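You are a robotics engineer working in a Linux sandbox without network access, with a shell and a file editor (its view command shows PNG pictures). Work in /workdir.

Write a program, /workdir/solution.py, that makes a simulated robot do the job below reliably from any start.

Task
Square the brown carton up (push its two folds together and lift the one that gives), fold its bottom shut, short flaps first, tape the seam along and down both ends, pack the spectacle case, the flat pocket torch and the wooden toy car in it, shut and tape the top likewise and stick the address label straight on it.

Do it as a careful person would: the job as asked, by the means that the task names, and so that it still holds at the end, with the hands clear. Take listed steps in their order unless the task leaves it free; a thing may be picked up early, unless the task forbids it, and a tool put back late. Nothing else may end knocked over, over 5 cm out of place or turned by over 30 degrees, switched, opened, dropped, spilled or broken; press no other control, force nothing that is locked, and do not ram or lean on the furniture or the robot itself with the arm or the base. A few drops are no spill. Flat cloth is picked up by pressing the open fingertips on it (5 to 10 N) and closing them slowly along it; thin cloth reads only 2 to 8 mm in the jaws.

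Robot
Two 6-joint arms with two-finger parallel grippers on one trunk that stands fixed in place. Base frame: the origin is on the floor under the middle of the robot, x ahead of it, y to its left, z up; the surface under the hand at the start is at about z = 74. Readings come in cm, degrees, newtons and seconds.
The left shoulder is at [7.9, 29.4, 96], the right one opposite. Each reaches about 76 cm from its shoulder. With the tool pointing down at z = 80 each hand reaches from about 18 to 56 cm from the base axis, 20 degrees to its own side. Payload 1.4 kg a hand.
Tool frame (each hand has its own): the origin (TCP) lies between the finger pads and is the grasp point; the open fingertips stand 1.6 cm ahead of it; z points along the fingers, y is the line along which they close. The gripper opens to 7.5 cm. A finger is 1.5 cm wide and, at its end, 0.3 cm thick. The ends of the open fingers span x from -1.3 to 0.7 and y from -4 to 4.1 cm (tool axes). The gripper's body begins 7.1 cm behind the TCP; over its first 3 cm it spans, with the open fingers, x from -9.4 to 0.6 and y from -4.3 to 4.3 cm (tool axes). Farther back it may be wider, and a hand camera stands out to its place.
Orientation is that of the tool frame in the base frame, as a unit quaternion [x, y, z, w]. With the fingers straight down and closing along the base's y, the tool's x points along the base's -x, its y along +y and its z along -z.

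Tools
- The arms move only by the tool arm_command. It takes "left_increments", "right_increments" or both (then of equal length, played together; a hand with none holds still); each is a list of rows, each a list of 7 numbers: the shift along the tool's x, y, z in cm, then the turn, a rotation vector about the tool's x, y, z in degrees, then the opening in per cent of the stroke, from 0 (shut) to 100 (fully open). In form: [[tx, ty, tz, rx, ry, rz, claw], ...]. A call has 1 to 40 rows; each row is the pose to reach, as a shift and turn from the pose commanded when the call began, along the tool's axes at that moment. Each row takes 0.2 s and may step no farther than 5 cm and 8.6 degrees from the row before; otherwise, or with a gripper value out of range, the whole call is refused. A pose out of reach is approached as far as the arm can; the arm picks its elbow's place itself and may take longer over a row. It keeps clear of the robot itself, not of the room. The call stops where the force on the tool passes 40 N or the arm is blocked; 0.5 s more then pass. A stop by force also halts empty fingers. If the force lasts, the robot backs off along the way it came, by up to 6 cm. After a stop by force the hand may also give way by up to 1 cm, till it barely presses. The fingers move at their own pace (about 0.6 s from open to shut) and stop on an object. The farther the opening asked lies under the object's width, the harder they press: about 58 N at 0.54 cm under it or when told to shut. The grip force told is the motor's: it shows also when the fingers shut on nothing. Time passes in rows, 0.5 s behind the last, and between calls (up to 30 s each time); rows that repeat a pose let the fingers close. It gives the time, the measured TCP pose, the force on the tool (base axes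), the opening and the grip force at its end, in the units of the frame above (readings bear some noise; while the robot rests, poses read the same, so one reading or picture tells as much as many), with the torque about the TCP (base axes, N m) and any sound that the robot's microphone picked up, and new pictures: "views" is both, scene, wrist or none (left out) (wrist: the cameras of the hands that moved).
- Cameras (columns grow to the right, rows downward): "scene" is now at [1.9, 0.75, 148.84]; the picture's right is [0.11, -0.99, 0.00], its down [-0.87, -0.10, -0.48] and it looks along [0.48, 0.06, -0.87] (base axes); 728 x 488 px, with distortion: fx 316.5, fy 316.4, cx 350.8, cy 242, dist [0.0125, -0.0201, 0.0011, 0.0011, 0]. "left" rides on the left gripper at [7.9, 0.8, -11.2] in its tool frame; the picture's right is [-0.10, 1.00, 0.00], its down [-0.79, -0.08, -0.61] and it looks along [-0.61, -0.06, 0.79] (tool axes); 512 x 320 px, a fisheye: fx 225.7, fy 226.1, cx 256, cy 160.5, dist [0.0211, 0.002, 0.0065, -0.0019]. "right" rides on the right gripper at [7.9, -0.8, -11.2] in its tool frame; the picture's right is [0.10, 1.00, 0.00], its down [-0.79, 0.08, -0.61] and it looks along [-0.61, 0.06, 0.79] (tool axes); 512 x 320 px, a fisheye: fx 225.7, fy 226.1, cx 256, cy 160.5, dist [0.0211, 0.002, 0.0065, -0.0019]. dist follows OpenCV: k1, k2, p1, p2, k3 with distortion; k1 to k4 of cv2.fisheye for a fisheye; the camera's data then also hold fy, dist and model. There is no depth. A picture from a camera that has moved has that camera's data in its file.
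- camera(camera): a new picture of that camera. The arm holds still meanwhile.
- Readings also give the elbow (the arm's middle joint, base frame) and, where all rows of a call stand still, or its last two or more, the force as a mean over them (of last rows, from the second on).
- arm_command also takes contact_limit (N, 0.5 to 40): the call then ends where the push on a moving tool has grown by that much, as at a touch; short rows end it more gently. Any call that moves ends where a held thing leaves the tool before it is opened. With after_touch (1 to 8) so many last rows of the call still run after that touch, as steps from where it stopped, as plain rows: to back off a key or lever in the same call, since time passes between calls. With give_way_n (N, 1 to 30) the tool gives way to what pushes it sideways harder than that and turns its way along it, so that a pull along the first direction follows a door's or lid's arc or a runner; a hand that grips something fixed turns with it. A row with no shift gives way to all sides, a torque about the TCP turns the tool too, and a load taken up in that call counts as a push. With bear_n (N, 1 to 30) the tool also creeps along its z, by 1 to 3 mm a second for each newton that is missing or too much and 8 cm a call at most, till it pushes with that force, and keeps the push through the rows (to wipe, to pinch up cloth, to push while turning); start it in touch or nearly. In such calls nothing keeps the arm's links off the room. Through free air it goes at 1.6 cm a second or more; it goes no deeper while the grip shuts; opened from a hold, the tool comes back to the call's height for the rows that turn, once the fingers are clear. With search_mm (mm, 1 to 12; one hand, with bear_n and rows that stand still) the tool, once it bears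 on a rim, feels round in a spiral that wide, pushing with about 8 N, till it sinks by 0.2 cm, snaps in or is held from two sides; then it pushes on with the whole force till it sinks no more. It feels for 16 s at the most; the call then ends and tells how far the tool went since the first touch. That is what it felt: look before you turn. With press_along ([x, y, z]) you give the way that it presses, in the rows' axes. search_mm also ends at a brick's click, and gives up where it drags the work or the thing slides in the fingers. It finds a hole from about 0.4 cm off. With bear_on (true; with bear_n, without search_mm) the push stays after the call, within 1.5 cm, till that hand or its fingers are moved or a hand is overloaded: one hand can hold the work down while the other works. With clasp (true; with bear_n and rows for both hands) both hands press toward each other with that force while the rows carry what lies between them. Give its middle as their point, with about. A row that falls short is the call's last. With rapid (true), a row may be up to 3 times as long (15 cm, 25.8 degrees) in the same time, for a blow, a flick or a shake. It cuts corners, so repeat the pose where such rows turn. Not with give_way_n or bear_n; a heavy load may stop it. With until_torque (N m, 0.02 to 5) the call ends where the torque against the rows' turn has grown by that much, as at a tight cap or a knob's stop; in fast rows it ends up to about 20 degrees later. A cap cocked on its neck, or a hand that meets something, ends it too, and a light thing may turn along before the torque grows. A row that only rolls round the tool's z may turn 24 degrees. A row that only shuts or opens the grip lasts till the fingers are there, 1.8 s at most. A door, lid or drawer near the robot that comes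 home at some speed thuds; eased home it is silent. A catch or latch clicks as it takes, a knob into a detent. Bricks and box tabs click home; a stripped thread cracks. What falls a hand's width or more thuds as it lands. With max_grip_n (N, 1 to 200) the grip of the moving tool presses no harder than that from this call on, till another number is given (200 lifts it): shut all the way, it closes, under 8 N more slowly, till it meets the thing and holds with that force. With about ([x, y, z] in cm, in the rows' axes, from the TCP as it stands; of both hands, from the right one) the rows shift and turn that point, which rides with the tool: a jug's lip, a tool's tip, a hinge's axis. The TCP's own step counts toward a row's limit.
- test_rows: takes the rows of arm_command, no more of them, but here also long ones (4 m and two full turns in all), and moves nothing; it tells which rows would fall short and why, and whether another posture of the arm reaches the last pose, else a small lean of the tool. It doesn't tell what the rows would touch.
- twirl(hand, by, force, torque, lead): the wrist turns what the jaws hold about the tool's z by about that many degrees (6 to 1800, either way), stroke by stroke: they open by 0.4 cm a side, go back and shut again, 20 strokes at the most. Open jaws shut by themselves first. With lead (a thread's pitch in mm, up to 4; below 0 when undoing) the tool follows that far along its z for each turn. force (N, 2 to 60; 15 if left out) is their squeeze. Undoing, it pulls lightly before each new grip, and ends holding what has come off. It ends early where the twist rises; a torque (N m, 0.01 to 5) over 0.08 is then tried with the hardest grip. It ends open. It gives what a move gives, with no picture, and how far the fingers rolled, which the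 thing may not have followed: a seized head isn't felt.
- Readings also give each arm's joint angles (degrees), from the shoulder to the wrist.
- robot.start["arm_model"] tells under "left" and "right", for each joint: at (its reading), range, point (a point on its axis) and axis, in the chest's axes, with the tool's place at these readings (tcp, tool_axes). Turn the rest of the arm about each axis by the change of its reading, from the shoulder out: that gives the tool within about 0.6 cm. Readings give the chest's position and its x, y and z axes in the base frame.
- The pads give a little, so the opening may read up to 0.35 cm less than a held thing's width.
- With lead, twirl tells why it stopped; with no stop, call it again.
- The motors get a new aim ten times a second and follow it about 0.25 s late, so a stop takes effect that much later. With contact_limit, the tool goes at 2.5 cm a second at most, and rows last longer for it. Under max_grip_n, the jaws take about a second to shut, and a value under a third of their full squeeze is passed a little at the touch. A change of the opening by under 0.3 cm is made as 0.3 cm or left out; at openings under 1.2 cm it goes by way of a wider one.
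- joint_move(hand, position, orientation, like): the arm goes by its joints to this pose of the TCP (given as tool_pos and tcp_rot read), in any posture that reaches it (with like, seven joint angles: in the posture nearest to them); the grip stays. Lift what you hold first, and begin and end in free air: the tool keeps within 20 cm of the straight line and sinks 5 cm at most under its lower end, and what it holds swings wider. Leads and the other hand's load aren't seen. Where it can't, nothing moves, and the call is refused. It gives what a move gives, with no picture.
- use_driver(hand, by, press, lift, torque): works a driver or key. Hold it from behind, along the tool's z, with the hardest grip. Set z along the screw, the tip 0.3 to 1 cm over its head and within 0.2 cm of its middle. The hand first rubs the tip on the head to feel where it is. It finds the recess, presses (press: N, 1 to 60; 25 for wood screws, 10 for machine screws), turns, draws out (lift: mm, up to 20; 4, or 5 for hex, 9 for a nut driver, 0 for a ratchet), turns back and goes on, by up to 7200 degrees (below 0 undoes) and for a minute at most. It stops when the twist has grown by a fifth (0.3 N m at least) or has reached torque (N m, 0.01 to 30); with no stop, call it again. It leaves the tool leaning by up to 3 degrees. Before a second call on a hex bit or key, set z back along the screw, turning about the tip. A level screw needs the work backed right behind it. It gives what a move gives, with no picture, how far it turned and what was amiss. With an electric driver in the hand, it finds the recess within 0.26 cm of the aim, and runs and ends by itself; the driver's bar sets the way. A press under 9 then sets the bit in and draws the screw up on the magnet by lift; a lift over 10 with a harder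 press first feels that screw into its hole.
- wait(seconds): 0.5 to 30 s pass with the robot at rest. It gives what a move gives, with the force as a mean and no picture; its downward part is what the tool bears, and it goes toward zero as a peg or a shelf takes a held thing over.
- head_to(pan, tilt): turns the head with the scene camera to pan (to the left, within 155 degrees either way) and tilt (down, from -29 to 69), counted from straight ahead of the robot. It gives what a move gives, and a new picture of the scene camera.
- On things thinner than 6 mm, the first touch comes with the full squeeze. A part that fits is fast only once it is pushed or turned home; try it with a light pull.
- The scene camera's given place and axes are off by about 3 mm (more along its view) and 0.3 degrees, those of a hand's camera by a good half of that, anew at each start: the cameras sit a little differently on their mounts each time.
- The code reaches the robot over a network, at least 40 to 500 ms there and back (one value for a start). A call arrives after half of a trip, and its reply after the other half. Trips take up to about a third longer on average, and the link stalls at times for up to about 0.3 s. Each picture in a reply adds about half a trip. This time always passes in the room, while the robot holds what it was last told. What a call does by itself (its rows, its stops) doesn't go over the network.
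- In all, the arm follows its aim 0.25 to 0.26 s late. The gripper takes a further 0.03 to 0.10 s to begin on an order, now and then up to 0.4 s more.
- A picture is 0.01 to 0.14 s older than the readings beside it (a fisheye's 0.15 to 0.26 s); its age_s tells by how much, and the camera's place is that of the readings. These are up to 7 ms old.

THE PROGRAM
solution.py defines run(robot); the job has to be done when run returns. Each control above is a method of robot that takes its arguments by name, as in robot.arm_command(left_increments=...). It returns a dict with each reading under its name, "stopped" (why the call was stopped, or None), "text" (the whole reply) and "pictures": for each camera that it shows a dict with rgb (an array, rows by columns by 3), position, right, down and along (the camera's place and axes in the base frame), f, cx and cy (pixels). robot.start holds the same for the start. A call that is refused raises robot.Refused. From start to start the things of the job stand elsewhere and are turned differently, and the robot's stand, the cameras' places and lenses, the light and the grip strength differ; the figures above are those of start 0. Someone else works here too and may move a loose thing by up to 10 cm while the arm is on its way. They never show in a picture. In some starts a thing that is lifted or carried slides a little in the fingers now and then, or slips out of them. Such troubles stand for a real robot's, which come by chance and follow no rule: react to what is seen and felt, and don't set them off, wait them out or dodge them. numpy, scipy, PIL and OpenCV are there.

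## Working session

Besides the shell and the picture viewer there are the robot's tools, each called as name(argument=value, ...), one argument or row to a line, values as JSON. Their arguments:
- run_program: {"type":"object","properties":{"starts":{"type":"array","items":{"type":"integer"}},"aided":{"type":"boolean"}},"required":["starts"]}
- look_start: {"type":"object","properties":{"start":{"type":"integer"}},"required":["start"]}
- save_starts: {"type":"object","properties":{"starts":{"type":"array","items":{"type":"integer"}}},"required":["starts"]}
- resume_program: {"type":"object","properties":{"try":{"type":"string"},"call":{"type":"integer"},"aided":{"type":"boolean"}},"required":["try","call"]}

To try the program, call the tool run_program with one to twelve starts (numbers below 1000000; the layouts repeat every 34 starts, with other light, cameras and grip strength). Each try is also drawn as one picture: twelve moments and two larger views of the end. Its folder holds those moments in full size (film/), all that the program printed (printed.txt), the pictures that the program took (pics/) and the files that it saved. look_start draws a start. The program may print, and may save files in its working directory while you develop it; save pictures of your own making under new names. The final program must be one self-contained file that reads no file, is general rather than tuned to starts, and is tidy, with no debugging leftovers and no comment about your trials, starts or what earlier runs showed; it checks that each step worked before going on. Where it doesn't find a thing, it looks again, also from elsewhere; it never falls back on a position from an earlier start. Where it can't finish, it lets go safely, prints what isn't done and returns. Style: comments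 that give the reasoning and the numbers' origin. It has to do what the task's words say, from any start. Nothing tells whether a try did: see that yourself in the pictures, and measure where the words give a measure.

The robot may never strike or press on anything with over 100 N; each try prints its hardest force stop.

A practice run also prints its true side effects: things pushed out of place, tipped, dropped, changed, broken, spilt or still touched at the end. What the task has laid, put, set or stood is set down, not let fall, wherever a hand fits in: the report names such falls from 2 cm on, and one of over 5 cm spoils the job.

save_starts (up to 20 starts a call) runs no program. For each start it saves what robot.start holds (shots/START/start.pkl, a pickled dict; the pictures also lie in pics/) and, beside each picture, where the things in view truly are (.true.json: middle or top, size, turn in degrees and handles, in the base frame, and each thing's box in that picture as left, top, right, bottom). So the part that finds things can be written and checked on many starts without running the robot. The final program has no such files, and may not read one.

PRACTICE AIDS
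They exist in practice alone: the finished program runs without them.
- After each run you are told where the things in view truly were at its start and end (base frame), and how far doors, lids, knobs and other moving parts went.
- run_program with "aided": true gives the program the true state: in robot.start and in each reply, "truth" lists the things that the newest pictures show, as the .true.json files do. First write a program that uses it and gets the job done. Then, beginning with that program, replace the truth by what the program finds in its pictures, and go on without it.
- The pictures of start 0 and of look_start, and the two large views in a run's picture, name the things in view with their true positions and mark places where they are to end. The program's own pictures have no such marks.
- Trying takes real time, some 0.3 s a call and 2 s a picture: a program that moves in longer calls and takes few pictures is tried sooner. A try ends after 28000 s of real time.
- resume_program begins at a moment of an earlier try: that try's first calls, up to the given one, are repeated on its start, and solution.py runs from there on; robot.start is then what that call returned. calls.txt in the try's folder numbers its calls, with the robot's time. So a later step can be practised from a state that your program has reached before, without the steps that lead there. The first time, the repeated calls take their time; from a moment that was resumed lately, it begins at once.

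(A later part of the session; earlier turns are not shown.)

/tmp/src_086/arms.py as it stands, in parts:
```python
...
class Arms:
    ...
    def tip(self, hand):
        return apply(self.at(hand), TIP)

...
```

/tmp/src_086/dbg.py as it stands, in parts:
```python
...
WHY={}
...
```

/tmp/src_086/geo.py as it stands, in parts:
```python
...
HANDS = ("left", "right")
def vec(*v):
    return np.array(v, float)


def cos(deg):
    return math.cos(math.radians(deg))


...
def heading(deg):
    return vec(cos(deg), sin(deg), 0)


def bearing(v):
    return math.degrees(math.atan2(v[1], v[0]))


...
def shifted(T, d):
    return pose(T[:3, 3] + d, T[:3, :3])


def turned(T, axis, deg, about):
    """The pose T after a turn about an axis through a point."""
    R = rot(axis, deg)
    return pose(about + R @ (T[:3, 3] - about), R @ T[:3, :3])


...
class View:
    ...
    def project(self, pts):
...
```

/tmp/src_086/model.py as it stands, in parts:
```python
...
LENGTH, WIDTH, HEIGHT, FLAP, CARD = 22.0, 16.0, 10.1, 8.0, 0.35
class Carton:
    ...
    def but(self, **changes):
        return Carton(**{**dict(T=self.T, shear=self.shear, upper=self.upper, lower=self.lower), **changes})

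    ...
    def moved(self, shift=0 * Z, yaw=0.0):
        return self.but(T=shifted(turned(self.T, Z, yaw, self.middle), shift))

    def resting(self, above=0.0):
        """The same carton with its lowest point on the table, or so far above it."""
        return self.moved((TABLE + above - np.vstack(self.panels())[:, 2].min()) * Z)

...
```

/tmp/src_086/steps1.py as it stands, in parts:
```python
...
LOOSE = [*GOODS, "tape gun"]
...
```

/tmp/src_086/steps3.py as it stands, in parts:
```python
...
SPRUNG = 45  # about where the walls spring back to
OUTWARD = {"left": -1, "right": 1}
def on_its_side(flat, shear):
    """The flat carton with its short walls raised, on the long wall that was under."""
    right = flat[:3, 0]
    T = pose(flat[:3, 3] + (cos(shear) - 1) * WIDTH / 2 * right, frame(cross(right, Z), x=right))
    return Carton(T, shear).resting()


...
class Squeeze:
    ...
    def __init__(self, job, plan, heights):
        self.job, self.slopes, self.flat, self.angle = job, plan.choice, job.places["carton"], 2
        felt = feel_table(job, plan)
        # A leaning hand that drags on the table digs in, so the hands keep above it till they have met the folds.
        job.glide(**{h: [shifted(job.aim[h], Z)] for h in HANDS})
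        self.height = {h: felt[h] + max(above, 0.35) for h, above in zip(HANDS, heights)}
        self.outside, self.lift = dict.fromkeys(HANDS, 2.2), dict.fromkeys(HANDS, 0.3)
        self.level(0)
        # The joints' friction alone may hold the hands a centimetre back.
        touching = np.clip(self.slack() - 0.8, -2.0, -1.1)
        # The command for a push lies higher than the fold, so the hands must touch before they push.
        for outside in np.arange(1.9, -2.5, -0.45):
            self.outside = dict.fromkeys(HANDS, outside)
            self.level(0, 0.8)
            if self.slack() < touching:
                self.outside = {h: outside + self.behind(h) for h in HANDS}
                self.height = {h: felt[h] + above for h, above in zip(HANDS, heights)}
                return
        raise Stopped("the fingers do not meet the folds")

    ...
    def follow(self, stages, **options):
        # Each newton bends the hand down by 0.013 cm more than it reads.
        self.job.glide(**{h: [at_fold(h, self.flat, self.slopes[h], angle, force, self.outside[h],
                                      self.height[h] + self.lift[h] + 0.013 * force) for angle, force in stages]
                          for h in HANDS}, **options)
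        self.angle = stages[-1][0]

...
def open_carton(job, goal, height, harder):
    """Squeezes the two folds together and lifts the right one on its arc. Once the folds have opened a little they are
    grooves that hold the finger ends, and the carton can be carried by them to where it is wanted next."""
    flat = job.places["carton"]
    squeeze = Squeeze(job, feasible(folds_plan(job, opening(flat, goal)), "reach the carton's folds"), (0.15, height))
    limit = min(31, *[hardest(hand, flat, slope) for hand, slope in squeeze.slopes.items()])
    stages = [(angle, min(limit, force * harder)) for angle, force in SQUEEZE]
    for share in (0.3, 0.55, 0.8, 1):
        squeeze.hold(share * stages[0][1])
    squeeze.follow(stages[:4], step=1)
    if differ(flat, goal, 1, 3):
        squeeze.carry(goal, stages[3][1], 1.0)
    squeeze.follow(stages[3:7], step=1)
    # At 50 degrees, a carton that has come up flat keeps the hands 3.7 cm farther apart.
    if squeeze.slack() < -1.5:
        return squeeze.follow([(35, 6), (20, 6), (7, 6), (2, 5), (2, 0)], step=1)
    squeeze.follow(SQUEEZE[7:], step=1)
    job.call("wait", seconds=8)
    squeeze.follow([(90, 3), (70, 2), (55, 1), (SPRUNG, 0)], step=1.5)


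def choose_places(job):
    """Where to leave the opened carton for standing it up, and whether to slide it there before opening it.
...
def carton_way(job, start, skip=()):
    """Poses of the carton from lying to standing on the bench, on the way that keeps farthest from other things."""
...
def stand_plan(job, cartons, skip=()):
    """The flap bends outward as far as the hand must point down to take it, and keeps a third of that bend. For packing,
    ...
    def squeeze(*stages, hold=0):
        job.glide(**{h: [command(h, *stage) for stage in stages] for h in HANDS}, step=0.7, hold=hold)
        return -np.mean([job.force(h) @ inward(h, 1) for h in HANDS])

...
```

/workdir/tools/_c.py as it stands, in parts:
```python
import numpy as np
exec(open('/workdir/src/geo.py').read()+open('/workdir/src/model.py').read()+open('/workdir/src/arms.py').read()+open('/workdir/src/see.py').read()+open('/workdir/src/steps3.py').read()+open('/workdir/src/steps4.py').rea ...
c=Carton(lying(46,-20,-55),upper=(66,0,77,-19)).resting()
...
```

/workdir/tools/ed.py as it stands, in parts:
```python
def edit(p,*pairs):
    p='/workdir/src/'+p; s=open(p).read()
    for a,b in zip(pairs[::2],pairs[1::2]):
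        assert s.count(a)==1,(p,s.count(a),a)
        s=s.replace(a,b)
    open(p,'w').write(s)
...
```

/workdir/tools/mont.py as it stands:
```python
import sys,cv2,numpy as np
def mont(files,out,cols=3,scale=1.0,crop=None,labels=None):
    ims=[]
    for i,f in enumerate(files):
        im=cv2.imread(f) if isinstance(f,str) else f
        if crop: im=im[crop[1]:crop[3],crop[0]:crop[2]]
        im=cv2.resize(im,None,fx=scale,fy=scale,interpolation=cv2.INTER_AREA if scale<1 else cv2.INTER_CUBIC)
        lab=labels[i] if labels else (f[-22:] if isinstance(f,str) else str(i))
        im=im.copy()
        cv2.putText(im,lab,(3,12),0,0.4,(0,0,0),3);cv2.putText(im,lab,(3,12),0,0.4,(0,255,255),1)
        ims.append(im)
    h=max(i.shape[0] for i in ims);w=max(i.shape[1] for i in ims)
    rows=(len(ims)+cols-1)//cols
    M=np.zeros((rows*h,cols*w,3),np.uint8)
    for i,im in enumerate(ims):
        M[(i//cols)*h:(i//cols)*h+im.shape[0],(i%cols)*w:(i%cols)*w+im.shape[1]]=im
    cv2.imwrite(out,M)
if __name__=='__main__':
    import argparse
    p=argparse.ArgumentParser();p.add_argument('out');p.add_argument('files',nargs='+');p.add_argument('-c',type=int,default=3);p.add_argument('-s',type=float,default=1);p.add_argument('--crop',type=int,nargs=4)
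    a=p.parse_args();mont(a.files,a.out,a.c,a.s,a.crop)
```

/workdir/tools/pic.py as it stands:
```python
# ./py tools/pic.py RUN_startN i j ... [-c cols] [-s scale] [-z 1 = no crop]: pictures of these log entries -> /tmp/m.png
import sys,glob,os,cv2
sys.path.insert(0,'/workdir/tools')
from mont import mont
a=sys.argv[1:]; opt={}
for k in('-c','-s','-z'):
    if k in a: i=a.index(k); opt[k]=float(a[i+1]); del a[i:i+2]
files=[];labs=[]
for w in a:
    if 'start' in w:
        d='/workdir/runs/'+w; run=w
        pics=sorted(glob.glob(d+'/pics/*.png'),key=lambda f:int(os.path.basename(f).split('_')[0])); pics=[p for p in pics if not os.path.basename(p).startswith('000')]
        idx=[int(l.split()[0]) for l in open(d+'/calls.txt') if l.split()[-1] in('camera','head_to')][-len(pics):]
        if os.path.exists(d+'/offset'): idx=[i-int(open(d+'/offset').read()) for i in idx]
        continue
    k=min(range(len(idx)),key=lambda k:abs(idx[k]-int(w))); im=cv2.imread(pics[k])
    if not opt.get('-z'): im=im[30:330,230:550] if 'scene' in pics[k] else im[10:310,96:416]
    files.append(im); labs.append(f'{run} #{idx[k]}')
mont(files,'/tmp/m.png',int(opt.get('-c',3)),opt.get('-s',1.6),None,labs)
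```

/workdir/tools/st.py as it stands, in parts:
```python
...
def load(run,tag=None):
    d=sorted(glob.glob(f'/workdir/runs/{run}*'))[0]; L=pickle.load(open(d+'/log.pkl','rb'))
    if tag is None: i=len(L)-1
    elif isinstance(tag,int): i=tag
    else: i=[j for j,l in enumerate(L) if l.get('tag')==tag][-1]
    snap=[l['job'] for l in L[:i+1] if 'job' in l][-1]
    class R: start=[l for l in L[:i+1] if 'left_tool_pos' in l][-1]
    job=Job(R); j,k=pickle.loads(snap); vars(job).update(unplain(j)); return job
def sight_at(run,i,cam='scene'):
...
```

View /tmp/m.png

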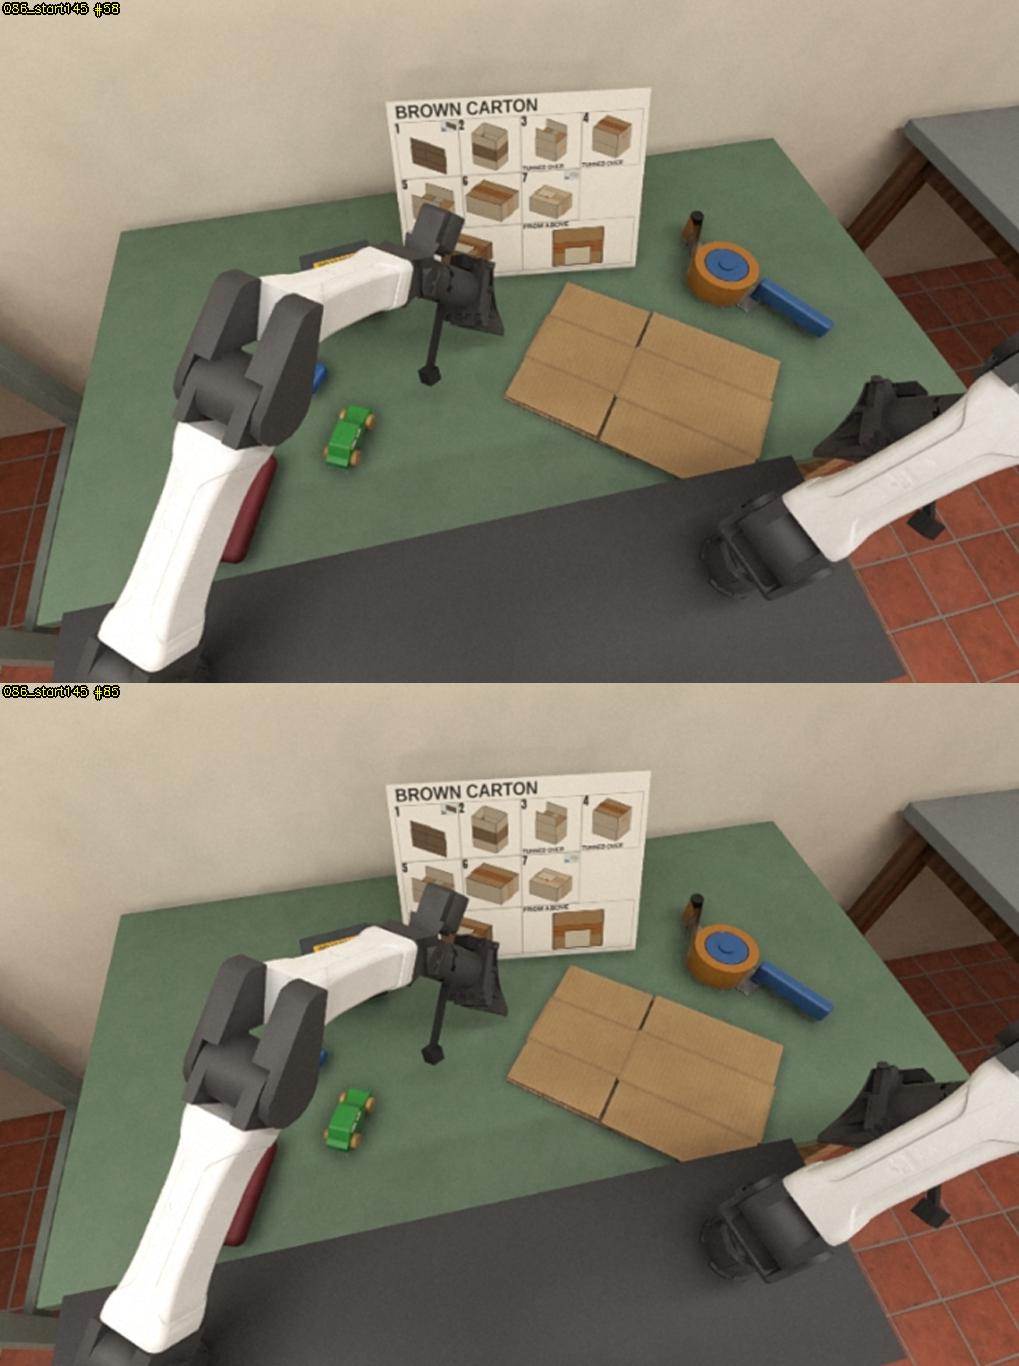

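```bash
cd /workdir; cat tools/st.py; ./build e40 >/dev/null; cat > /tmp/a.py <<'E'
exec(open('/workdir/tools/st.py').read())
job=load('086_start145',58); s=sight_at('086_start145',58)
for h in HANDS:
    p=job.tip(h); print(h,p,s.project(p))
    for out in (0,1,2,3,4):
        print(out, s.project(p+OUTWARD[h]*out*heading(-130)))
E
./py /tmp/a.py
```

```text
# exec(open('tools/st.py').read()); job=load('063','lay_gun_down')
import pickle,glob
exec(open('/workdir/solution.py').read().split("RESUME='")[0].split("RESUME=b")[0])
def load(run,tag=None):
    d=sorted(glob.glob(f'/workdir/runs/{run}*'))[0]; L=pickle.load(open(d+'/log.pkl','rb'))
    if tag is None: i=len(L)-1
    elif isinstance(tag,int): i=tag
    else: i=[j for j,l in enumerate(L) if l.get('tag')==tag][-1]
    snap=[l['job'] for l in L[:i+1] if 'job' in l][-1]
    class R: start=[l for l in L[:i+1] if 'left_tool_pos' in l][-1]
    job=Job(R); j,k=pickle.loads(snap); vars(job).update(unplain(j)); return job
def sight_at(run,i,cam='scene'):
    import json
    d=sorted(glob.glob(f'/workdir/runs/{run}*'))[0]; pics=[p for p in sorted(glob.glob(d+'/pics/*.png'),key=lambda f:int(os.path.basename(f).split('_')[0])) if not os.path.basename(p).startswith('000')]
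    idx=[int(l.split()[0]) for l in open(d+'/calls.txt') if l.split()[-1] in('camera','head_to')][-len(pics):]
    if os.path.exists(d+'/offset'): idx=[k-int(open(d+'/offset').read()) for k in idx]
    p=min((abs(k-i),p) for k,p in zip(idx,pics) if cam in os.path.basename(p))[1]
    j=json.load(open(p[:-4]+'.json')); j['rgb']=cv2.imread(p)[...,::-1].copy(); c=table_colour(j['rgb'])
    return Sight(j,c if c is not None else load(run,i).colours['scene'],None if cam=='scene' else load(run,i).at(cam)[:3,3])
left [ 46.2 -14.4  80.2] [366.7 231.9]
0 [366.7 231.9]
1 [362.7 230.1]
2 [358.8 228.4]
3 [354.8 226.7]
4 [350.9 224.9]
right [ 19.3 -48.8  80.3] [571.2 313.9]
0 [571.2 313.9]
1 [576.6 316.2]
2 [581.9 318.6]
3 [587.3 320.9]
4 [592.7 323.2]
```

```bash
cd /workdir; cat > /tmp/e.py <<'E'
exec(open('/workdir/tools/ed.py').read())
edit('steps3.py','''        # The command for a push lies higher than the fold, so the hands must touch before they push.
        for outside in np.arange(1.9, -2.5, -0.45):''','''        # The command for a push lies higher than the fold, so the hands must touch before they push. Each may be
        # nearly 3 cm farther out than it reads.
        for outside in np.arange(1.9, -4, -0.45):''')
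E
python3 /tmp/e.py; grep -v "^   seen" runs/086_start148/printed.txt | head -30; grep "^   seen" runs/086_start148/printed.txt | head -5; ./py tools/lg.py 086_start148 100 121 | cut -c1-120;  ./py tools/tr.py 086_start148 100 121 | cut -c1-150
```

```text
== survey #3 t8 cpu1
== moved flat pocket torch #18 t48 cpu14
  plan -1.6 reach the carton's folds ((28, 10, 0, 0), (20, 0, 0, 0)) l label@7=-1.4 r own@5=0.4
#26 t63 l [29.1  0.1 77.2] e [0.  0.1 0.6] 0 F [ 0. -0.  1.] w 0.0  left hand out of reach, approached as far as the arm can: row 1 (row 1: the arm would meet the robot's body; short by 0.3 cm and 0.0 degrees
#26 t63 r [ 42.5 -42.7  76.9] e [-0.1 -0.1  0.2] 0 F [-2.  2.  1.] w 0.0  left hand out of reach, approached as far as the arm can: row 1 (row 1: the arm would meet the robot's body; short by 0.3 cm and 0.0 degrees
#28 t65 l [29.1  0.1 77.2] e [-0.  -0.   0.6] 0 F [0. 0. 1.] w 0.0  left hand out of reach, approached as far as the arm can: row 1 (row 1: the arm would meet the robot's body; short by 0.3 cm and 0.0 degrees
#28 t65 r [ 42.6 -42.6  76.4] e [-0.1 -0.1  0.2] 0 F [-0.  0.  1.] w 0.0  left hand out of reach, approached as far as the arm can: row 1 (row 1: the arm would meet the robot's body; short by 0.3 cm and 0.0 degrees
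#29 t66 l [29.1  0.1 77.2] e [0.  0.  0.3] 0 F [0. 1. 1.] w 0.0  left hand out of reach, approached as far as the arm can: row 1 (row 1: the arm would meet the robot's body; short by 0.3 cm and 0.0 degrees
#29 t66 r [ 42.5 -42.7  76. ] e [-0.1 -0.1  0.1] 0 F [-0.  1.  1.] w 0.0  left hand out of reach, approached as far as the arm can: row 1 (row 1: the arm would meet the robot's body; short by 0.3 cm and 0.0 degrees
#35 t70 l [29.1  0.1 77.2] e [0.  0.  1.8] 0 F [-1. -0.  0.] w 0.0  left hand out of reach, approached as far as the arm can: row 1 (row 1: the arm would meet the robot's body; short by 0.3 cm and 0.0 degrees
#37 t72 l [29.1  0.1 77.2] e [0.  0.  0.6] 0 F [0. 0. 0.] w 0.0  left hand out of reach, approached as far as the arm can: row 1 (row 1: the arm would meet the robot's body; short by 0.3 cm and 0.0 degrees
#38 t73 l [29.1  0.1 77.2] e [0.  0.  0.3] 0 F [-1.  0. -0.] w 0.0  left hand out of reach, approached as far as the arm can: row 1 (row 1: the arm would meet the robot's body; short by 0.3 cm and 0.0 degrees
#39 t74 l [29.1  0.1 77.2] e [0.  0.  0.3] 0 F [-0.  0.  2.] w 0.0  left hand out of reach, approached as far as the arm can: row 1 (row 1: the arm would meet the robot's body; short by 0.3 cm and 0.0 degrees
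== moved wooden toy car #73 t141 cpu33
  plan -1.3 reach the carton's folds ((28, 0, 0, 0), (20, 0, 0, 0)) l label@8=-1.3 r own@5=1.6
#117 t210 l [45.2  9.7 77. ] e [-1.1 -0.   1.3] 4 F [-0.  2.  3.] w 0.0 stopped in row 13 (right hand): the force on the tool passed its limit at 44 N (the readin stopped in row 13 (right hand): the force on the tool passed its limit at 44 N (the readings are from after the stop); the commanded pose is
#117 t210 r [ 33.7 -16.   92. ] e [2.4 5.1 5.2] 15 F [-1. -2.  6.] w 0.0 stopped in row 13 (right hand): the force on the tool passed its limit at 44 N (the readin stopped in row 13 (right hand): the force on the tool passed its limit at 44 N (the readings are from after the stop); the commanded pose is
== square_up #119 t212 cpu34
  plan -4.9 stand the carton up (25, 7, -75, 6.2) l work12/ball23@1=-2.5
Trouble: found no way to stand the carton up
   at #121  ['form_carton:3088', 'stand_up:1927']
== take_stock #124 t222 cpu35
  plan -5.0 stand the carton up (25, 7, -75, 6.2) l work12/ball23@1=-2.5
Trouble: found no way to stand the carton up
   at #124  ['form_carton:3088', 'stand_up:1927']
== take_stock #126 t222 cpu36
  plan -5.1 stand the carton up (25, 7, -75, 6.2) l work12/ball23@1=-2.5
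Trouble: found no way to stand the carton up
   at #126  ['form_carton:3088', 'stand_up:1927']
== take_stock #128 t222 cpu38
   seen [ 35.6 -19.   74.6] -74 2 moved [-0.4  1.5] err [-0.2 -0.3 -0. ] -1 true shear [2.0] tilt 0
   seen [38.3 -6.5 81.6] -112 64 moved [-0.1  0.9] err [-0.3 -0.5 -0. ] 0 true shear [63.6] tilt 0
   seen [38.3 -6.4 81.6] -112 64 moved [0. 0.] err [-0.3 -0.5 -0. ] 0 true shear [] tilt 0
   seen [38.3 -6.4 81.6] -112 64 moved [-0.  0.] err [-0.3 -0.5 -0. ] 0 true shear [] tilt 0
   seen [38.3 -6.4 81.6] -112 64 moved [ 0. -0.] err [-0.3 -0.5 -0. ] 0 true shear [] tilt 0
100 t175 l tip [30.4 -1.5 75.2] lag [-3.6  5.9 -5.1] az -72 p 62 y [-0.3  0.8 -0.5] F [-6. 18.  1.] w 0.0 
100 t175 r tip [ 40.8 -36.7  74.8] lag [ 3.3 -5.7 -3. ] az 108 p 70 y [-0.3  0.9  0.3] F [  5. -18.  -0.] w 0.0 
101 t176 l tip [30.5 -1.6 75.3] lag [-4.4  7.  -6.7] az -72 p 62 y [-0.2  0.8 -0.5] F [-8. 23. -0.] w 0.0 
101 t176 r tip [ 40.5 -36.6  74.8] lag [ 3.8 -7.  -4.1] az 109 p 69 y [-0.3  0.9  0.4] F [  8. -22.   0.] w 0.0 
102 t178 l tip [30.3 -1.5 75.1] lag [-3.2  4.9 -3.8] az -73 p 62 y [-0.3  0.8 -0.5] F [-3. 15.  2.] w 0.0 
102 t178 r tip [ 40.7 -36.4  78.3] lag [ 2.7 -4.8 -2.4] az 108 p 70 y [-0.3  0.9  0.3] F [  6. -16.   2.] w 0.0 
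103 t179 l tip [30.4 -1.6 75.8] lag [-3.   4.7 -4.1] az -72 p 61 y [-0.2  0.8 -0.5] F [-5. 14. -3.] w 0.0 
103 t179 r tip [ 40.4 -36.2  79.4] lag [ 2.3 -4.6 -2.3] az 109 p 69 y [-0.3  0.9  0.4] F [  5. -16.   3.] w 0.0 
104 t180 l tip [30.5 -1.6 76.1] lag [-3.   4.7 -4.1] az -72 p 61 y [-0.2  0.8 -0.5] F [-4. 14. -2.] w 0.0 
104 t180 r tip [ 40.4 -36.2  79.4] lag [ 2.3 -4.6 -2.2] az 109 p 69 y [-0.3  0.9  0.4] F [  4. -16.   2.] w 0.0 
105 t182 l tip [32.3 -0.1 76.3] lag [-2.3  4.3 -3.3] az -76 p 61 y [-0.2  0.9 -0.5] F [-6. 17.  1.] w 0.0 
105 t182 r tip [ 38.9 -35.5  79.6] lag [ 1.5 -4.7 -1.9] az 107 p 70 y [-0.2  0.9  0.3] F [  5. -18.   5.] w 0.0 
106 t183 l tip [34.2  1.4 75.9] lag [-1.6  3.9 -3. ] az -80 p 61 y [-0.1  0.9 -0.5] F [-2. 14. -1.] w 0.0 
106 t183 r tip [ 37.6 -34.7  79.5] lag [ 0.9 -4.7 -1.8] az 104 p 70 y [-0.1  0.9  0.3] F [  2. -17.   4.] w 0.0 
107 t184 l tip [35.9  2.7 76.1] lag [-0.9  3.6 -2.5] az -85 p 61 y [-0.   0.9 -0.5] F [-2. 15.  1.] w 0.0 
107 t184 r tip [ 36.5 -33.5  79.3] lag [ 0.5 -4.5 -1.7] az 98 p 70 y [-0.   0.9  0.3] F [  3. -19.   5.] w 0.0 
108 t186 l tip [37.6  3.9 76. ] lag [-0.3  3.4 -2.3] az -91 p 61 y [ 0.   0.9 -0.5] F [-2. 13. -0.] w 0.0 
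108 t186 r tip [ 35.5 -32.4  79.4] lag [ 0.1 -4.4 -1.7] az 92 p 70 y [0.  0.9 0.3] F [  1. -18.   3.] w 0.0 
109 t187 l tip [39.2  5.  76. ] lag [ 0.1  3.3 -2.1] az -96 p 61 y [ 0.1  0.9 -0.5] F [-2. 14. -0.] w 0.0 
109 t187 r tip [ 34.5 -31.1  79.4] lag [-0.2 -4.2 -1.7] az 85 p 70 y [0.1 0.9 0.3] F [ -1. -18.   4.] w 0.0 
110 t188 l tip [40.8  6.  76. ] lag [ 0.6  3.2 -2. ] az -102 p 61 y [ 0.2  0.9 -0.5] F [ 1. 15. -1.] w 0.0 
110 t188 r tip [ 33.5 -29.7  79.4] lag [-0.6 -4.  -1.7] az 78 p 70 y [0.2 0.9 0.3] F [ -2. -18.   4.] w 0.0 
111 t189 l tip [42.5  6.7 76.1] lag [ 1.1  3.1 -2. ] az -106 p 61 y [ 0.3  0.8 -0.5] F [ 1. 14. -0.] w 0.0 
111 t189 r tip [ 32.5 -28.2  79.5] lag [-1.1 -3.8 -1.7] az 72 p 70 y [0.3 0.9 0.3] F [ -2. -17.   3.] w 0.0 
112 t191 l tip [44.2  7.4 76. ] lag [ 1.7  3.1 -2. ] az -111 p 61 y [ 0.3  0.8 -0.5] F [ 3. 15.  0.] w 0.0 
112 t191 r tip [ 31.4 -26.5  79.4] lag [-1.8 -3.6 -1.8] az 67 p 70 y [0.3 0.9 0.3] F [ -4. -18.   3.] w 0.0 
113 t192 l tip [44.7  8.3 76.3] lag [ 0.9  3.3 -1.7] az -121 p 60 y [ 0.4  0.8 -0.5] F [-0. 15.  1.] w 0.0 
113 t192 r tip [ 30.4 -24.9  79.3] lag [-2.5 -3.6 -2. ] az 60 p 71 y [0.4 0.9 0.3] F [ -5. -18.   4.] w 0.0 
114 t195 l tip [45.3  9.  75.3] lag [-0.1  1.5  0.2] az -121 p 61 y [ 0.4  0.8 -0.5] F [-6.  9. 10.] w 0.0 
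114 t195 r tip [ 32.  -20.5  86.1] lag [-1.4 -1.7 -0.7] az 63 p 72 y [0.4 0.9 0.3] F [-4. -8.  5.] w 0.0 
115 t198 l tip [44.9  8.2 76.3] lag [-1.  -0.2  1.1] az -119 p 47 y [ 0.3  0.7 -0.7] F [-2.  2. 11.] w 0.0 
115 t198 r tip [37.9 -6.8 90.1] lag [-0.9  0.2  0.3] az 68 p 68 y [0.4 0.8 0.4] F [-4. -2.  4.] w 0.0 
117 t210 l tip [45.   8.8 75.7] lag [-1.2 -0.1  1.3] az -121 p 59 y [ 0.4  0.8 -0.5] F [-0.  2.  3.] w 0.0 
117 t210 r tip [ 34.3 -15.3  90.7] lag [2.5 5.5 5.4] az 68 p 55 y [0.4 0.7 0.6] F [-1. -2.  6.] w 0.0 
118 t212 l tip [44.4 11.4 82.2] lag [ 0.2 -0.1 -0.4] az -120 p 59 y [ 0.4  0.8 -0.5] F [ 3. -1. -0.] w 0.0 
118 t212 r tip [ 32.9 -18.4  97. ] lag [-0.1 -0.4 -0.6] az 68 p 58 y [0.4 0.8 0.5] F [ 1. -0. -2.] w 0.0 
120 t216 r tip [  9.2 -54.4 104.1] lag [-0.2  0.   1.7] az -88 p 77 y [ 1.   0.1 -0. ] F [-0.  0. -1.] w 0.0 
121 t217 r tip [  9.3 -54.2 102.5] lag [-0.1  0.2  0.2] az -85 p 80 y [ 1.   0.1 -0. ] F [ 0. -1.  1.] w 0.0 
116 [40.1, -3.1, 75.1] -113.0 5 walls 116 64 - bot 0 - 0 0 top 7 - 0 -1 
119 [39.9, -2.7, 74.2] -112.0 0 walls 64 116 64 bot 0 0 0 0 top 1 0 - -1 square_up
```

```bash
cd /workdir; grep -n "def \|^class " src/dbg.py; sed -n 80,183p src/model.py; cat > /tmp/a.py <<'E'
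exec(open('/workdir/tools/st.py').read())
job=load('086_start148',121)
c=job.carton; print(c.middle,bearing(c.seam),c.shear, job.bench[:3,3], bearing(job.bench[:3,0]))
for sh in (45,50,55,60,64):
    flat=c.T.copy()
    cc=c.but(shear=sh).resting()
    # keep the lower wall in place
    cc=cc.moved((cos(sh)-cos(c.shear))*WIDTH/2*c.seam)
    p=stand_plan(job,carton_way(job,cc)); print(sh,round(p.score,1),p.choice)
E
./py /tmp/a.py
```

```text
5:def snapshot(s): return pickle.dumps(({k:v for k,v in vars(s).items() if k not in('robot','now')},KEEP)) if False else pickle.dumps((plain({k:v for k,v in vars(s).items() if k not in('robot','now','random')}),plain(KEEP)))
6:def plain(v):
12:def unplain(v):
18:def note(s,r):
28:def mark(tag):
32:def play(s,paths,**k):
45:def init(s,robot):
54:def why(s,hand,way,opening=None,skip=(),work=None,mates=None,**k):
67:def choose(s,hand,make,choices,cost=None,enough=3.0,**k):
73:def feasible(plan,what,least=-3.0):
78:def state(tag=''):
82:def see(job,tag=''):
85:def see_carton(s,guess,*a,**k):
93:def traced(f,n):
94:    def g(job,*a,**k):
103:def true_roller(job,seam):
106:def true_label(job):
109:def dry_patch():
110:    def roller(s,job):
116:def where(e):
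119:def finish():
121:def run(robot):
128:def probe(job,tag=''):
133:def follow(s,stages,**k):
    """Distance of the hand and forearm from the trunk and the other shoulder, and of the hand from the arm's own shoulder
    and upper arm. The forearm's square edges stand out of its balls."""
    own = np.vstack([b[-2:], [[*BASE[hand], 6.0]]])
    return min(room(b[:-2], TRUNK), room(b[-5:-2], TRUNK) - 1.8, apart(b[:-6], own), apart(b[:-2], SHOULDER[other(hand)]))


# The carton's inner sizes, the length of its flaps and the card's thickness. The creases of the
# short flaps lie one card lower than those of the long ones, which are to lie on top.
LENGTH, WIDTH, HEIGHT, FLAP, CARD = 22.0, 16.0, 10.1, 8.0, 0.35


class Carton:
    """The carton: x runs along the seam and z toward the end that is worked on.

    Its sides are counted round z from +x on, so that 0 and 2 are the short ones. The flaps' angles
    are 0 when open and 90 when shut; None stands for an end that is taped or of no interest.
    """

    def __init__(self, T, shear=90, upper=(0, 0, 0, 0), lower=(0, 0, 0, 0)):
        self.T, self.shear, self.upper, self.lower = T, shear, upper, lower
        self.middle, self.seam, self.axis = T[:3, 3], T[:3, 0], T[:3, 2]
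        self.across = rot(self.axis, shear) @ self.seam
        # It shears easily till a short flap has been down between the walls.
        self.soft = upper is not None and lower is not None and upper[0] < 48

    def but(self, **changes):
        return Carton(**{**dict(T=self.T, shear=self.shear, upper=self.upper, lower=self.lower), **changes})

    def side(self, k):
        """Middle of a wall's inner face, the way along it, the way out of it, and its length."""
        sign = 1 if k < 2 else -1
        if k % 2:
            p, along, length = self.across * WIDTH / 2, -self.seam, LENGTH
        else:
            p, along, length = self.seam * LENGTH / 2, self.across, WIDTH
        return self.middle + sign * p, sign * along, sign * cross(along, self.axis), length

    def flap(self, k, angle, end=1):
        """Middle of a flap's crease, the way from there to its edge, and the way out of its outer face."""
        p, _, out, _ = self.side(k)
        up = end * self.axis
        crease = p + up * (HEIGHT / 2 - (0 if k % 2 else 0.4))
        return crease, up * cos(angle) - out * sin(angle), out * cos(angle) + up * sin(angle)

    def hinge(self, k, angle=None):
        """The frame of an upper flap: x runs along its crease, z from there toward its edge."""
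        crease, edge, face = self.flap(k, self.upper[k] if angle is None else angle)
        return pose(crease + CARD / 2 * face, frame(edge, x=self.side(k)[1]))

    def folded(self, k, angle):
        return self.but(upper=(*self.upper[:k], angle, *self.upper[k + 1:]))

    def on_flap(self, k, angle, reach, along=0.0, above=0.0):
        """A point on or above the outer face of an upper flap."""
        crease, edge, face = self.flap(k, angle)
        return crease + reach * edge + along * self.side(k)[1] + (CARD + above) * face

    def blocks(self, held=None):
        """The walls and the open flaps, without an upper flap that is held."""
        found = []
        for k in range(4):
            p, along, out, length = self.side(k)
            found.append(Block(pose(p + out * CARD / 2, frame(out, x=along)), (length, HEIGHT, CARD)))
            for end, angles in ((1, self.upper), (-1, self.lower)):
                if angles is not None and (end, k) != (1, held):
                    crease, edge, face = self.flap(k, angles[k], end)
                    middle = crease + edge * FLAP / 2 + face * CARD / 2
                    found.append(Block(pose(middle, frame(face, x=along)), (length, FLAP, CARD)))
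        return found

    def panels(self):
        """The corners of each wall, open flap and shut end."""
        found = []
        for k in range(4):
            p, along, out, length = self.side(k)
            ends = np.outer((-1, 1), along * length / 2)
            found.append(np.vstack([p + out * CARD + ends + e * self.axis * HEIGHT / 2 for e in (1, -1)]))
            for end, angles in ((1, self.upper), (-1, self.lower)):
                if angles is not None:
                    crease, edge, face = self.flap(k, angles[k], end)
                    found.append(np.vstack([crease + face * CARD + ends * 0.97 + r * edge for r in (0, FLAP)]))
        walls = np.vstack(found[::len(found) // 4])
        for end, angles in ((1, self.upper), (-1, self.lower)):
            if angles is None:
                found.append(walls[end * (walls - self.middle) @ self.axis > 0] + end * CARD * self.axis)
        return found

    def moved(self, shift=0 * Z, yaw=0.0):
        return self.but(T=shifted(turned(self.T, Z, yaw, self.middle), shift))

    def resting(self, above=0.0):
        """The same carton with its lowest point on the table, or so far above it."""
        return self.moved((TABLE + above - np.vstack(self.panels())[:, 2].min()) * Z)

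    def hull(self):
        """Solid blocks round the body and round the flaps of each end, for moves through free air."""
        found = [Block(self.T, (LENGTH + 2 * CARD + WIDTH * abs(cos(self.shear)), WIDTH + 2 * CARD, HEIGHT))]
        for end, angles in ((1, self.upper), (-1, self.lower)):
            if angles is not None:
                height = FLAP * max(0.05, max(cos(a) for a in angles))
                wider = 2 * FLAP * max(0, sin(-min(angles)))
                size = (2 * found[0].half[0] + wider, 2 * found[0].half[1] + wider, height)
                found.append(Block(self.T @ pose([0, 0, end * (HEIGHT + height) / 2]), size))
        return found
[38.3 -6.5 81.6] -112.38757917912606 64.2111757419977 [ 40.  -27.7  74. ] -67.92
45 -12.8 (35, 7, -75, 6.2)
50 -10.6 (35, 7, -75, 6.2)
55 -8.9 (35, 7, -75, 6.2)
60 -7.1 (35, 7, -75, 6.2)
64 -5.0 (25, 7, -75, 6.2)
```

```bash
cd /workdir; ./py tools/pic.py 086_start148 119 -c 1 -s 1.4 -z 1
```

```text
(no output)
```

View /tmp/m.png

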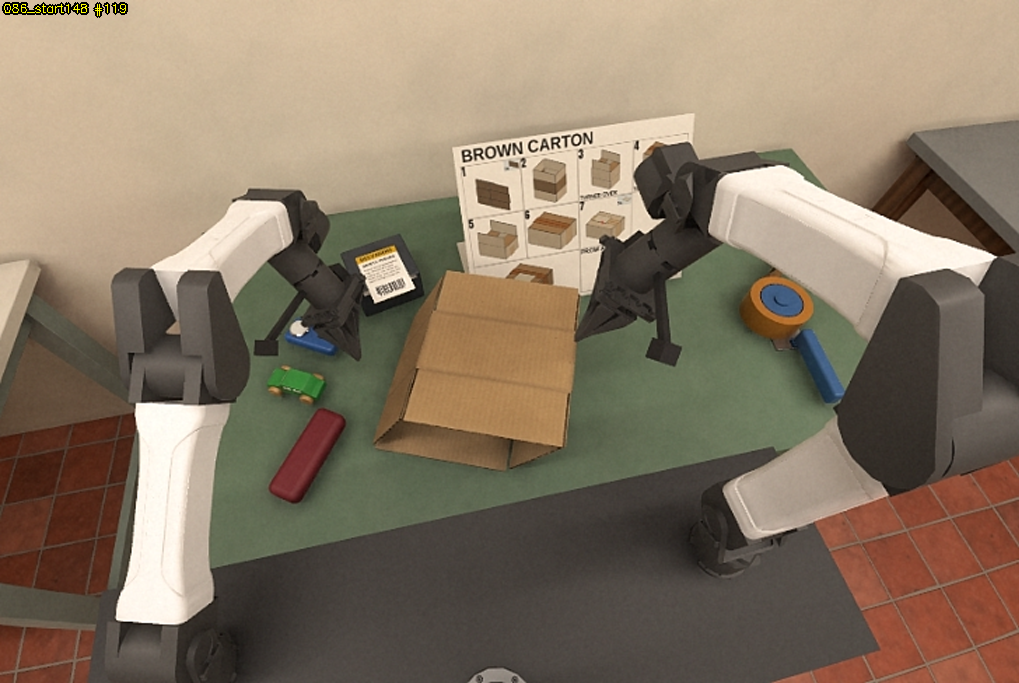

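```bash
cd /workdir; sed -n 54,77p src/dbg.py; cat > /tmp/a.py <<'E'
exec(open('/workdir/tools/st.py').read())
import time
job=load('086_start148',73)
print(job.places['carton'][:3,3],bearing(job.places['carton'][:3,0]))
t=time.time(); goal,slide=choose_places(job); print(goal[:3,3],bearing(goal[:3,0]),slide,time.time()-t)
c=on_its_side(goal,45); print(c.middle)
for dx,dy,yaw in ((0,0,0),(-1,0,0),(0,1,0),(0,0,3),(0,0,-3),(1,0,0),(0,-2,0),(0,-4,0),(0,-6,0)):
  for sh in (45,64):
    cc=on_its_side(shifted(turned(goal,Z,yaw,goal[:3,3]),vec(dx,dy,0)),sh)
    p=stand_plan(job,carton_way(job,cc,LOOSE),LOOSE); print(dx,dy,yaw,sh,cc.middle,round(p.score,1),p.choice,WHY.get(id(p),'') if 'WHY' in globals() else '')
E
./py /tmp/a.py
```

```text
def why(s,hand,way,opening=None,skip=(),work=None,mates=None,**k):
    out=[]; held=len(s.load[hand])
    for i,(T,w) in enumerate(zip(way,np.broadcast_to(opening,len(way)))):
        q,m=solve(hand,T); j=np.minimum(q-Q_LO,Q_HI-q); out.append((m/5,i,'q%d=%d'%(j.argmin(),q[j.argmin()]) if j.min()<=m+1e-6 else 'reach'))
        b=s.shape(hand,q,w); rest=np.delete(b[held:],FINGER_ENDS,0); ids=np.delete(np.arange(len(b)-held),FINGER_ENDS)
        for n,ks in s.blocks.items():
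            if n not in skip: out.append((room(b,ks),i,n))
        out.append((own_room(hand,b),i,'own')); out.append((2.5*((rest[:,2]-rest[:,3]).min()-TABLE),i,'table'))
        for n,blk in enumerate(work[i] if work else()):
            d=blk.distance(rest[:,:3])-rest[:,3]; out.append((2.5*d.min(),i,'work%d/ball%d'%(n,ids[d.argmin()])))
        if mates: out.append((between(b,mates[i]),i,'mate'))
    return '%s %s@%d=%.1f'%(hand[0],*min(out)[:0:-1],min(out)[0])
_choose=Arms.choose
def choose(s,hand,make,choices,cost=None,enough=3.0,**k):
    p=_choose(s,hand,make,choices,cost,enough,**k)
    if p.way: WHY[id(p.way)]=(p.way,why(s,hand,p.way,**k))
    return p
Arms.choose=choose
_feasible=feasible
def feasible(plan,what,least=-3.0):
    ways=plan.way.values() if isinstance(plan.way,dict) else [plan.way]
    if isinstance(plan.way,np.ndarray): return (print('  plan',round(float(plan.score),1),what,'()',plan.choice[0],plan.way[:2,3]) if VERBOSE or DRY or plan.score<0 or KEEP.get('plans') else 0) or _feasible(plan,what,least)
    if VERBOSE or DRY or plan.score<0 or KEEP.get('plans'): print('  plan',round(float(plan.score),1),what,tuple(plan.choice.values()) if isinstance(plan.choice,dict) else plan.choice,*[WHY.get(id(w),'--')[1] for w in ways])
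    return _feasible(plan,what,least)
[ 35.5 -19.1  74. ] -72.87193117537441
[38. -8. 74.] -115.99999999999999 False 18.264453411102295
[39.  -5.9 80. ]
0 0 0 45 [39.  -5.9 80. ] -2.9 (35, 7, -75, 7) 
0 0 0 64 [40.  -4.  81.5] -0.4 (25, 6, -65, 6.2) 
-1 0 0 45 [38.  -5.9 80. ] -6.1 (35, 7, -75, 6.2) 
-1 0 0 64 [39.  -4.  81.5] -1.4 (25, 7, -70, 7) 
0 1 0 45 [39.  -4.9 80. ] -2.9 (35, 7, -75, 7) 
0 1 0 64 [40.  -3.  81.5] -0.4 (25, 6, -65, 6.2) 
0 0 3 45 [38.9 -5.8 80. ] -7.5 (35, 7, -75, 6.2) 
0 0 3 64 [39.8 -3.9 81.5] -1.4 (25, 7, -70, 7) 
0 0 -3 45 [39.1 -6.  80. ] -2.2 (35, 7, -70, 7) 
0 0 -3 64 [40.2 -4.1 81.5] 0.1 (25, 7, -55, 6.2) 
1 0 0 45 [40.  -5.9 80. ] -2.1 (35, 7, -65, 6.2) 
1 0 0 64 [41.  -4.  81.5] 0.1 (25, 6, -60, 6.2) 
0 -2 0 45 [39.  -7.9 80. ] -3.0 (35, 7, -75, 7) 
0 -2 0 64 [40.  -6.  81.5] -0.4 (25, 6, -65, 6.2) 
0 -4 0 45 [39.  -9.9 80. ] -3.3 (35, 7, -75, 7) 
0 -4 0 64 [40.  -8.  81.5] -0.4 (25, 6, -65, 6.2) 
0 -6 0 45 [ 39.  -11.9  80. ] -3.0 (35, 7, -75, 7) 
0 -6 0 64 [ 40.  -10.   81.5] -0.4 (25, 6, -65, 6.2) 
```

```bash
cd /workdir; cat > /tmp/e.py <<'E'
exec(open('/workdir/tools/ed.py').read())
edit('steps3.py','''    squeeze.follow([(90, 3), (70, 2), (55, 1), (SPRUNG, 0)], step=1.5)
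''','''    squeeze.follow([(90, 3), (75, 2)], step=1.5)
    # The wall may come to rest early, so the right finger leaves the arc before it could bear down on it.
    for stage in (60, 1), (SPRUNG, 0):
        squeeze.outside["right"] += 1.2
        squeeze.follow([stage], step=1.5, contact_limit=15)
''')
E
python3 /tmp/e.py; cut -c1-210 runs/086_start190/printed.txt | head -70
```

```text
== survey #3 t8 cpu1
== moved tape gun #17 t39 cpu10
   seen [ 50.8 -16.1  79.6] -98 41 moved [0.7 1.2] err [ 0.9 -0.3 -0. ] 0 true shear [43.1] tilt 0
== square_up #58 t101 cpu11
   seen [ 51.1 -16.2  79.5] -98 40 moved [ 0.3 -0.1] err [ 1.3 -0.3 -0. ] 0 true shear [43.1] tilt 0
   seen [ 51.9 -16.9  79.1] -95 36 moved [ 0.8 -0.7] err [ 1.2 -0.4 -0. ] 0 true shear [38.5] tilt 0
   seen [ 51.9 -17.   79. ] -95 36 moved [-0.  -0.1] err [ 1.1 -0.4 -0. ] 0 true shear [38.5] tilt 0
   seen [ 51.6 -15.8  79.1] -94 37 moved [-0.3  1.1] err [ 1.  -0.3 -0. ] 0 true shear [38.5] tilt 0
  plan -0.4 stand the carton up (35, 7, -55, 6.2) l work12/ball23@1=1.3
   seen [ 51.6 -15.9  79.1] -94 36 moved [ 0.1 -0.1] err [ 1.1 -0.4 -0. ] 0 true shear [38.5] tilt 0
   seen [ 48.9 -15.6  79.5] -96 40 moved [-2.7  0.3] err [ 1.  -0.5 -0. ] -1 true shear [38.8] tilt 0
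  plan -1.0 stand the carton up (35, 4, -60, 6.2) l own@0=0.7
   seen [ 48.9 -15.6  79.5] -96 40 moved [0. 0.] err [ 1.1 -0.5 -0. ] -1 true shear [38.8] tilt 0
   seen [ 49.5 -16.   79.5] -93 40 moved [ 0.5 -0.5] err [ 1.  -0.3 -0. ] 0 true shear [40.9] tilt 0
  plan -0.9 stand the carton up (25, 6, -65, 6.2) l own@0=-0.1
   seen [ 49.4 -16.1  79.6] -93 41 moved [-0.1 -0. ] err [ 0.9 -0.4 -0. ] 0 true shear [40.9] tilt 0
   seen [ 50.  -16.2  79.6] -94 41 moved [ 0.6 -0.1] err [ 1.  -0.4 -0. ] -1 true shear [42.0] tilt 0
Trouble: cannot get hold of a flap
   at #110  ['form_carton:3088', 'stand_up:1928', 'grasp_flap:1859']
   seen [ 49.9 -16.1  79.5] -93 40 moved [-0.1  0.1] err [ 0.9 -0.3 -0. ] 0 true shear [] tilt 0
== take_stock #114 t186 cpu19
  plan -1.2 stand the carton up (25, 6, -65, 6.2) l work12/ball28@1=0.3
   seen [ 49.9 -16.2  79.6] -94 41 moved [-0. -0.] err [ 0.9 -0.4 -0. ] -1 true shear [42.0] tilt 0
   seen [ 50.7 -16.4  79.5] -94 40 moved [ 0.8 -0.3] err [ 1.1 -0.3 -0. ] 0 true shear [42.9] tilt 0
  plan -1.0 stand the carton up (35, 5, -60, 7) l work12/ball29@1=1.5
   seen [ 50.8 -16.5  79.4] -94 40 moved [ 0.2 -0.1] err [ 1.2 -0.3 -0. ] 0 true shear [42.6] tilt 0
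   seen [ 49.5 -15.6  79.3] -94 39 moved [-1.3  0.9] err [ 1.2 -0.5 -0. ] -1 true shear [37.2] tilt 0
  plan -1.2 stand the carton up (25, 6, -65, 6.2) l own@0=0.1
   seen [ 49.5 -15.6  79.3] -94 39 moved [-0.1  0.1] err [ 1.1 -0.4 -0. ] -1 true shear [37.2] tilt 0
   seen [ 49.9 -15.6  79.3] -94 38 moved [ 0.4 -0. ] err [ 1.  -0.3 -0. ] 0 true shear [39.3] tilt 0
  plan -1.2 stand the carton up (35, 7, -65, 7) l own@0=1.3
   seen [ 49.8 -15.7  79.3] -93 39 moved [-0.1 -0.1] err [ 0.8 -0.4 -0. ] 1 true shear [39.3] tilt 0
   seen [ 48.9 -15.7  79.6] -93 41 moved [-0.8 -0. ] err [ 0.8 -0.6 -0. ] 1 true shear [40.8] tilt 0
  plan -1.8 stand the carton up (25, 6, -70, 6.2) l work12/ball28@1=-1.2
   seen [ 49.  -15.7  79.6] -94 41 moved [ 0.1 -0. ] err [ 0.9 -0.6 -0. ] 0 true shear [40.8] tilt 0
   seen [ 49.5 -15.8  79.6] -94 41 moved [ 0.6 -0.1] err [ 0.8 -0.4 -0. ] 0 true shear [41.7] tilt 0
Trouble: cannot get hold of a flap
   at #166  ['form_carton:3088', 'stand_up:1928', 'grasp_flap:1859']
   seen [ 49.6 -15.8  79.6] -94 41 moved [0. 0.] err [ 0.8 -0.3 -0. ] 0 true shear [] tilt 0
== take_stock #170 t277 cpu28
  plan -1.2 stand the carton up (25, 6, -65, 6.2) l own@0=0.2
   seen [ 49.5 -15.8  79.6] -94 41 moved [-0.1 -0. ] err [ 0.8 -0.4 -0. ] 0 true shear [41.7] tilt 0
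   seen [ 50.2 -15.9  79.5] -95 40 moved [ 0.7 -0.1] err [ 1.1 -0.3 -0. ] 0 true shear [42.4] tilt 0
  plan -1.1 stand the carton up (25, 3, -60, 6.2) l own@0=0.0
   seen [ 50.2 -15.9  79.5] -95 40 moved [0. 0.] err [ 1.1 -0.2 -0. ] 0 true shear [42.4] tilt 0
== stand_up #190 t318 cpu33
   seen [ 45.5 -17.8  87.4] -59 50 moved [ 0.4 -1.5] err [ 1.   0.1 -0.2] -2 true shear [51.5] tilt 92
   seen [ 45.1 -18.2  87. ] -56 52 moved [ 0.3 -0.5] err [ 1.3 -0.3 -0.2] -1 true shear [51.5] tilt 90
   seen [ 45.  -18.1  87. ] -56 52 moved [-0.1  0.1] err [ 1.2 -0.2 -0.2] -1 true shear [51.4] tilt 90
   seen [ 45.8 -23.2  87. ] -56 91 moved [-0.2 -0.2] err [ 1.3 -0.7 -0. ] -1 true shear [88.1] tilt 90
== set_square #207 t360 cpu35
   seen [ 45.8 -23.2  87. ] -56 91 moved [ 0. -0.] err [ 1.3 -0.7 -0. ] -1 true shear [88.1] tilt 90
== bend_short_flap #217 t388 cpu35
   seen [ 45.4 -24.9  87. ] -48 88 moved [-0.3 -1.7] err [ 1.4 -0.8 -0. ] -1 true shear [84.7] tilt 90
  plan -0.0 press a short flap (-8, 12) r q5=-116@0=0.4
   seen [ 45.4 -24.8  87. ] -48 88 moved [-0.  0.] err [ 1.3 -0.8 -0. ] -1 true shear [84.7] tilt 90
== iron_short_flap #224 t412 cpu36
   seen [ 44.5 -24.1  87. ] -49 90 moved [-0.9  0.7] err [ 1.4 -0.7 -0. ] -1 true shear [86.0] tilt 90
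   seen [ 44.5 -24.2  87. ] -48 90 moved [ 0. -0.] err [ 1.4 -0.8 -0. ] 0 true shear [86.0] tilt 90
== bend_short_flap #235 t441 cpu37
   seen [ 46.7 -24.1  87. ] -42 83 moved [2.2 0. ] err [ 0.8 -0.3 -0. ] -1 true shear [82.8] tilt 90
   seen [ 46.6 -24.1  87. ] -42 83 moved [-0.1  0. ] err [ 0.7 -0.3 -0. ] -1 true shear [82.8] tilt 90
== iron_short_flap #242 t467 cpu38
   seen [ 45.3 -23.4  87. ] -46 90 moved [-1.5  0.7] err [ 1.1 -0.7 -0. ] 0 true shear [87.1] tilt 90
   seen [ 45.3 -23.3  87. ] -46 90 moved [0. 0.] err [ 1.1 -0.7 -0. ] 0 true shear [87.1] tilt 90
   seen [ 44.8 -23.1  87. ] -44 90 moved [-0.5  0.3] err [ 0.9 -0.3 -0.2] 0 true shear [89.0] tilt 90
   seen [ 45.7 -22.9  87. ] -56 90 moved [-0.3  0.1] err [ 0.8 -0.5 -0.4] 0 true shear [89.0] tilt 91
== spread_near_flap #259 t502 cpu39
   seen [ 46.1 -22.7  87. ] -57 90 moved [0.4 0.2] err [ 0.7 -0.3 -0. ] 0 true shear [90.4] tilt 90
  plan -0.1 hold the short flaps (8, 0, 3) r mate@1=0.1
```

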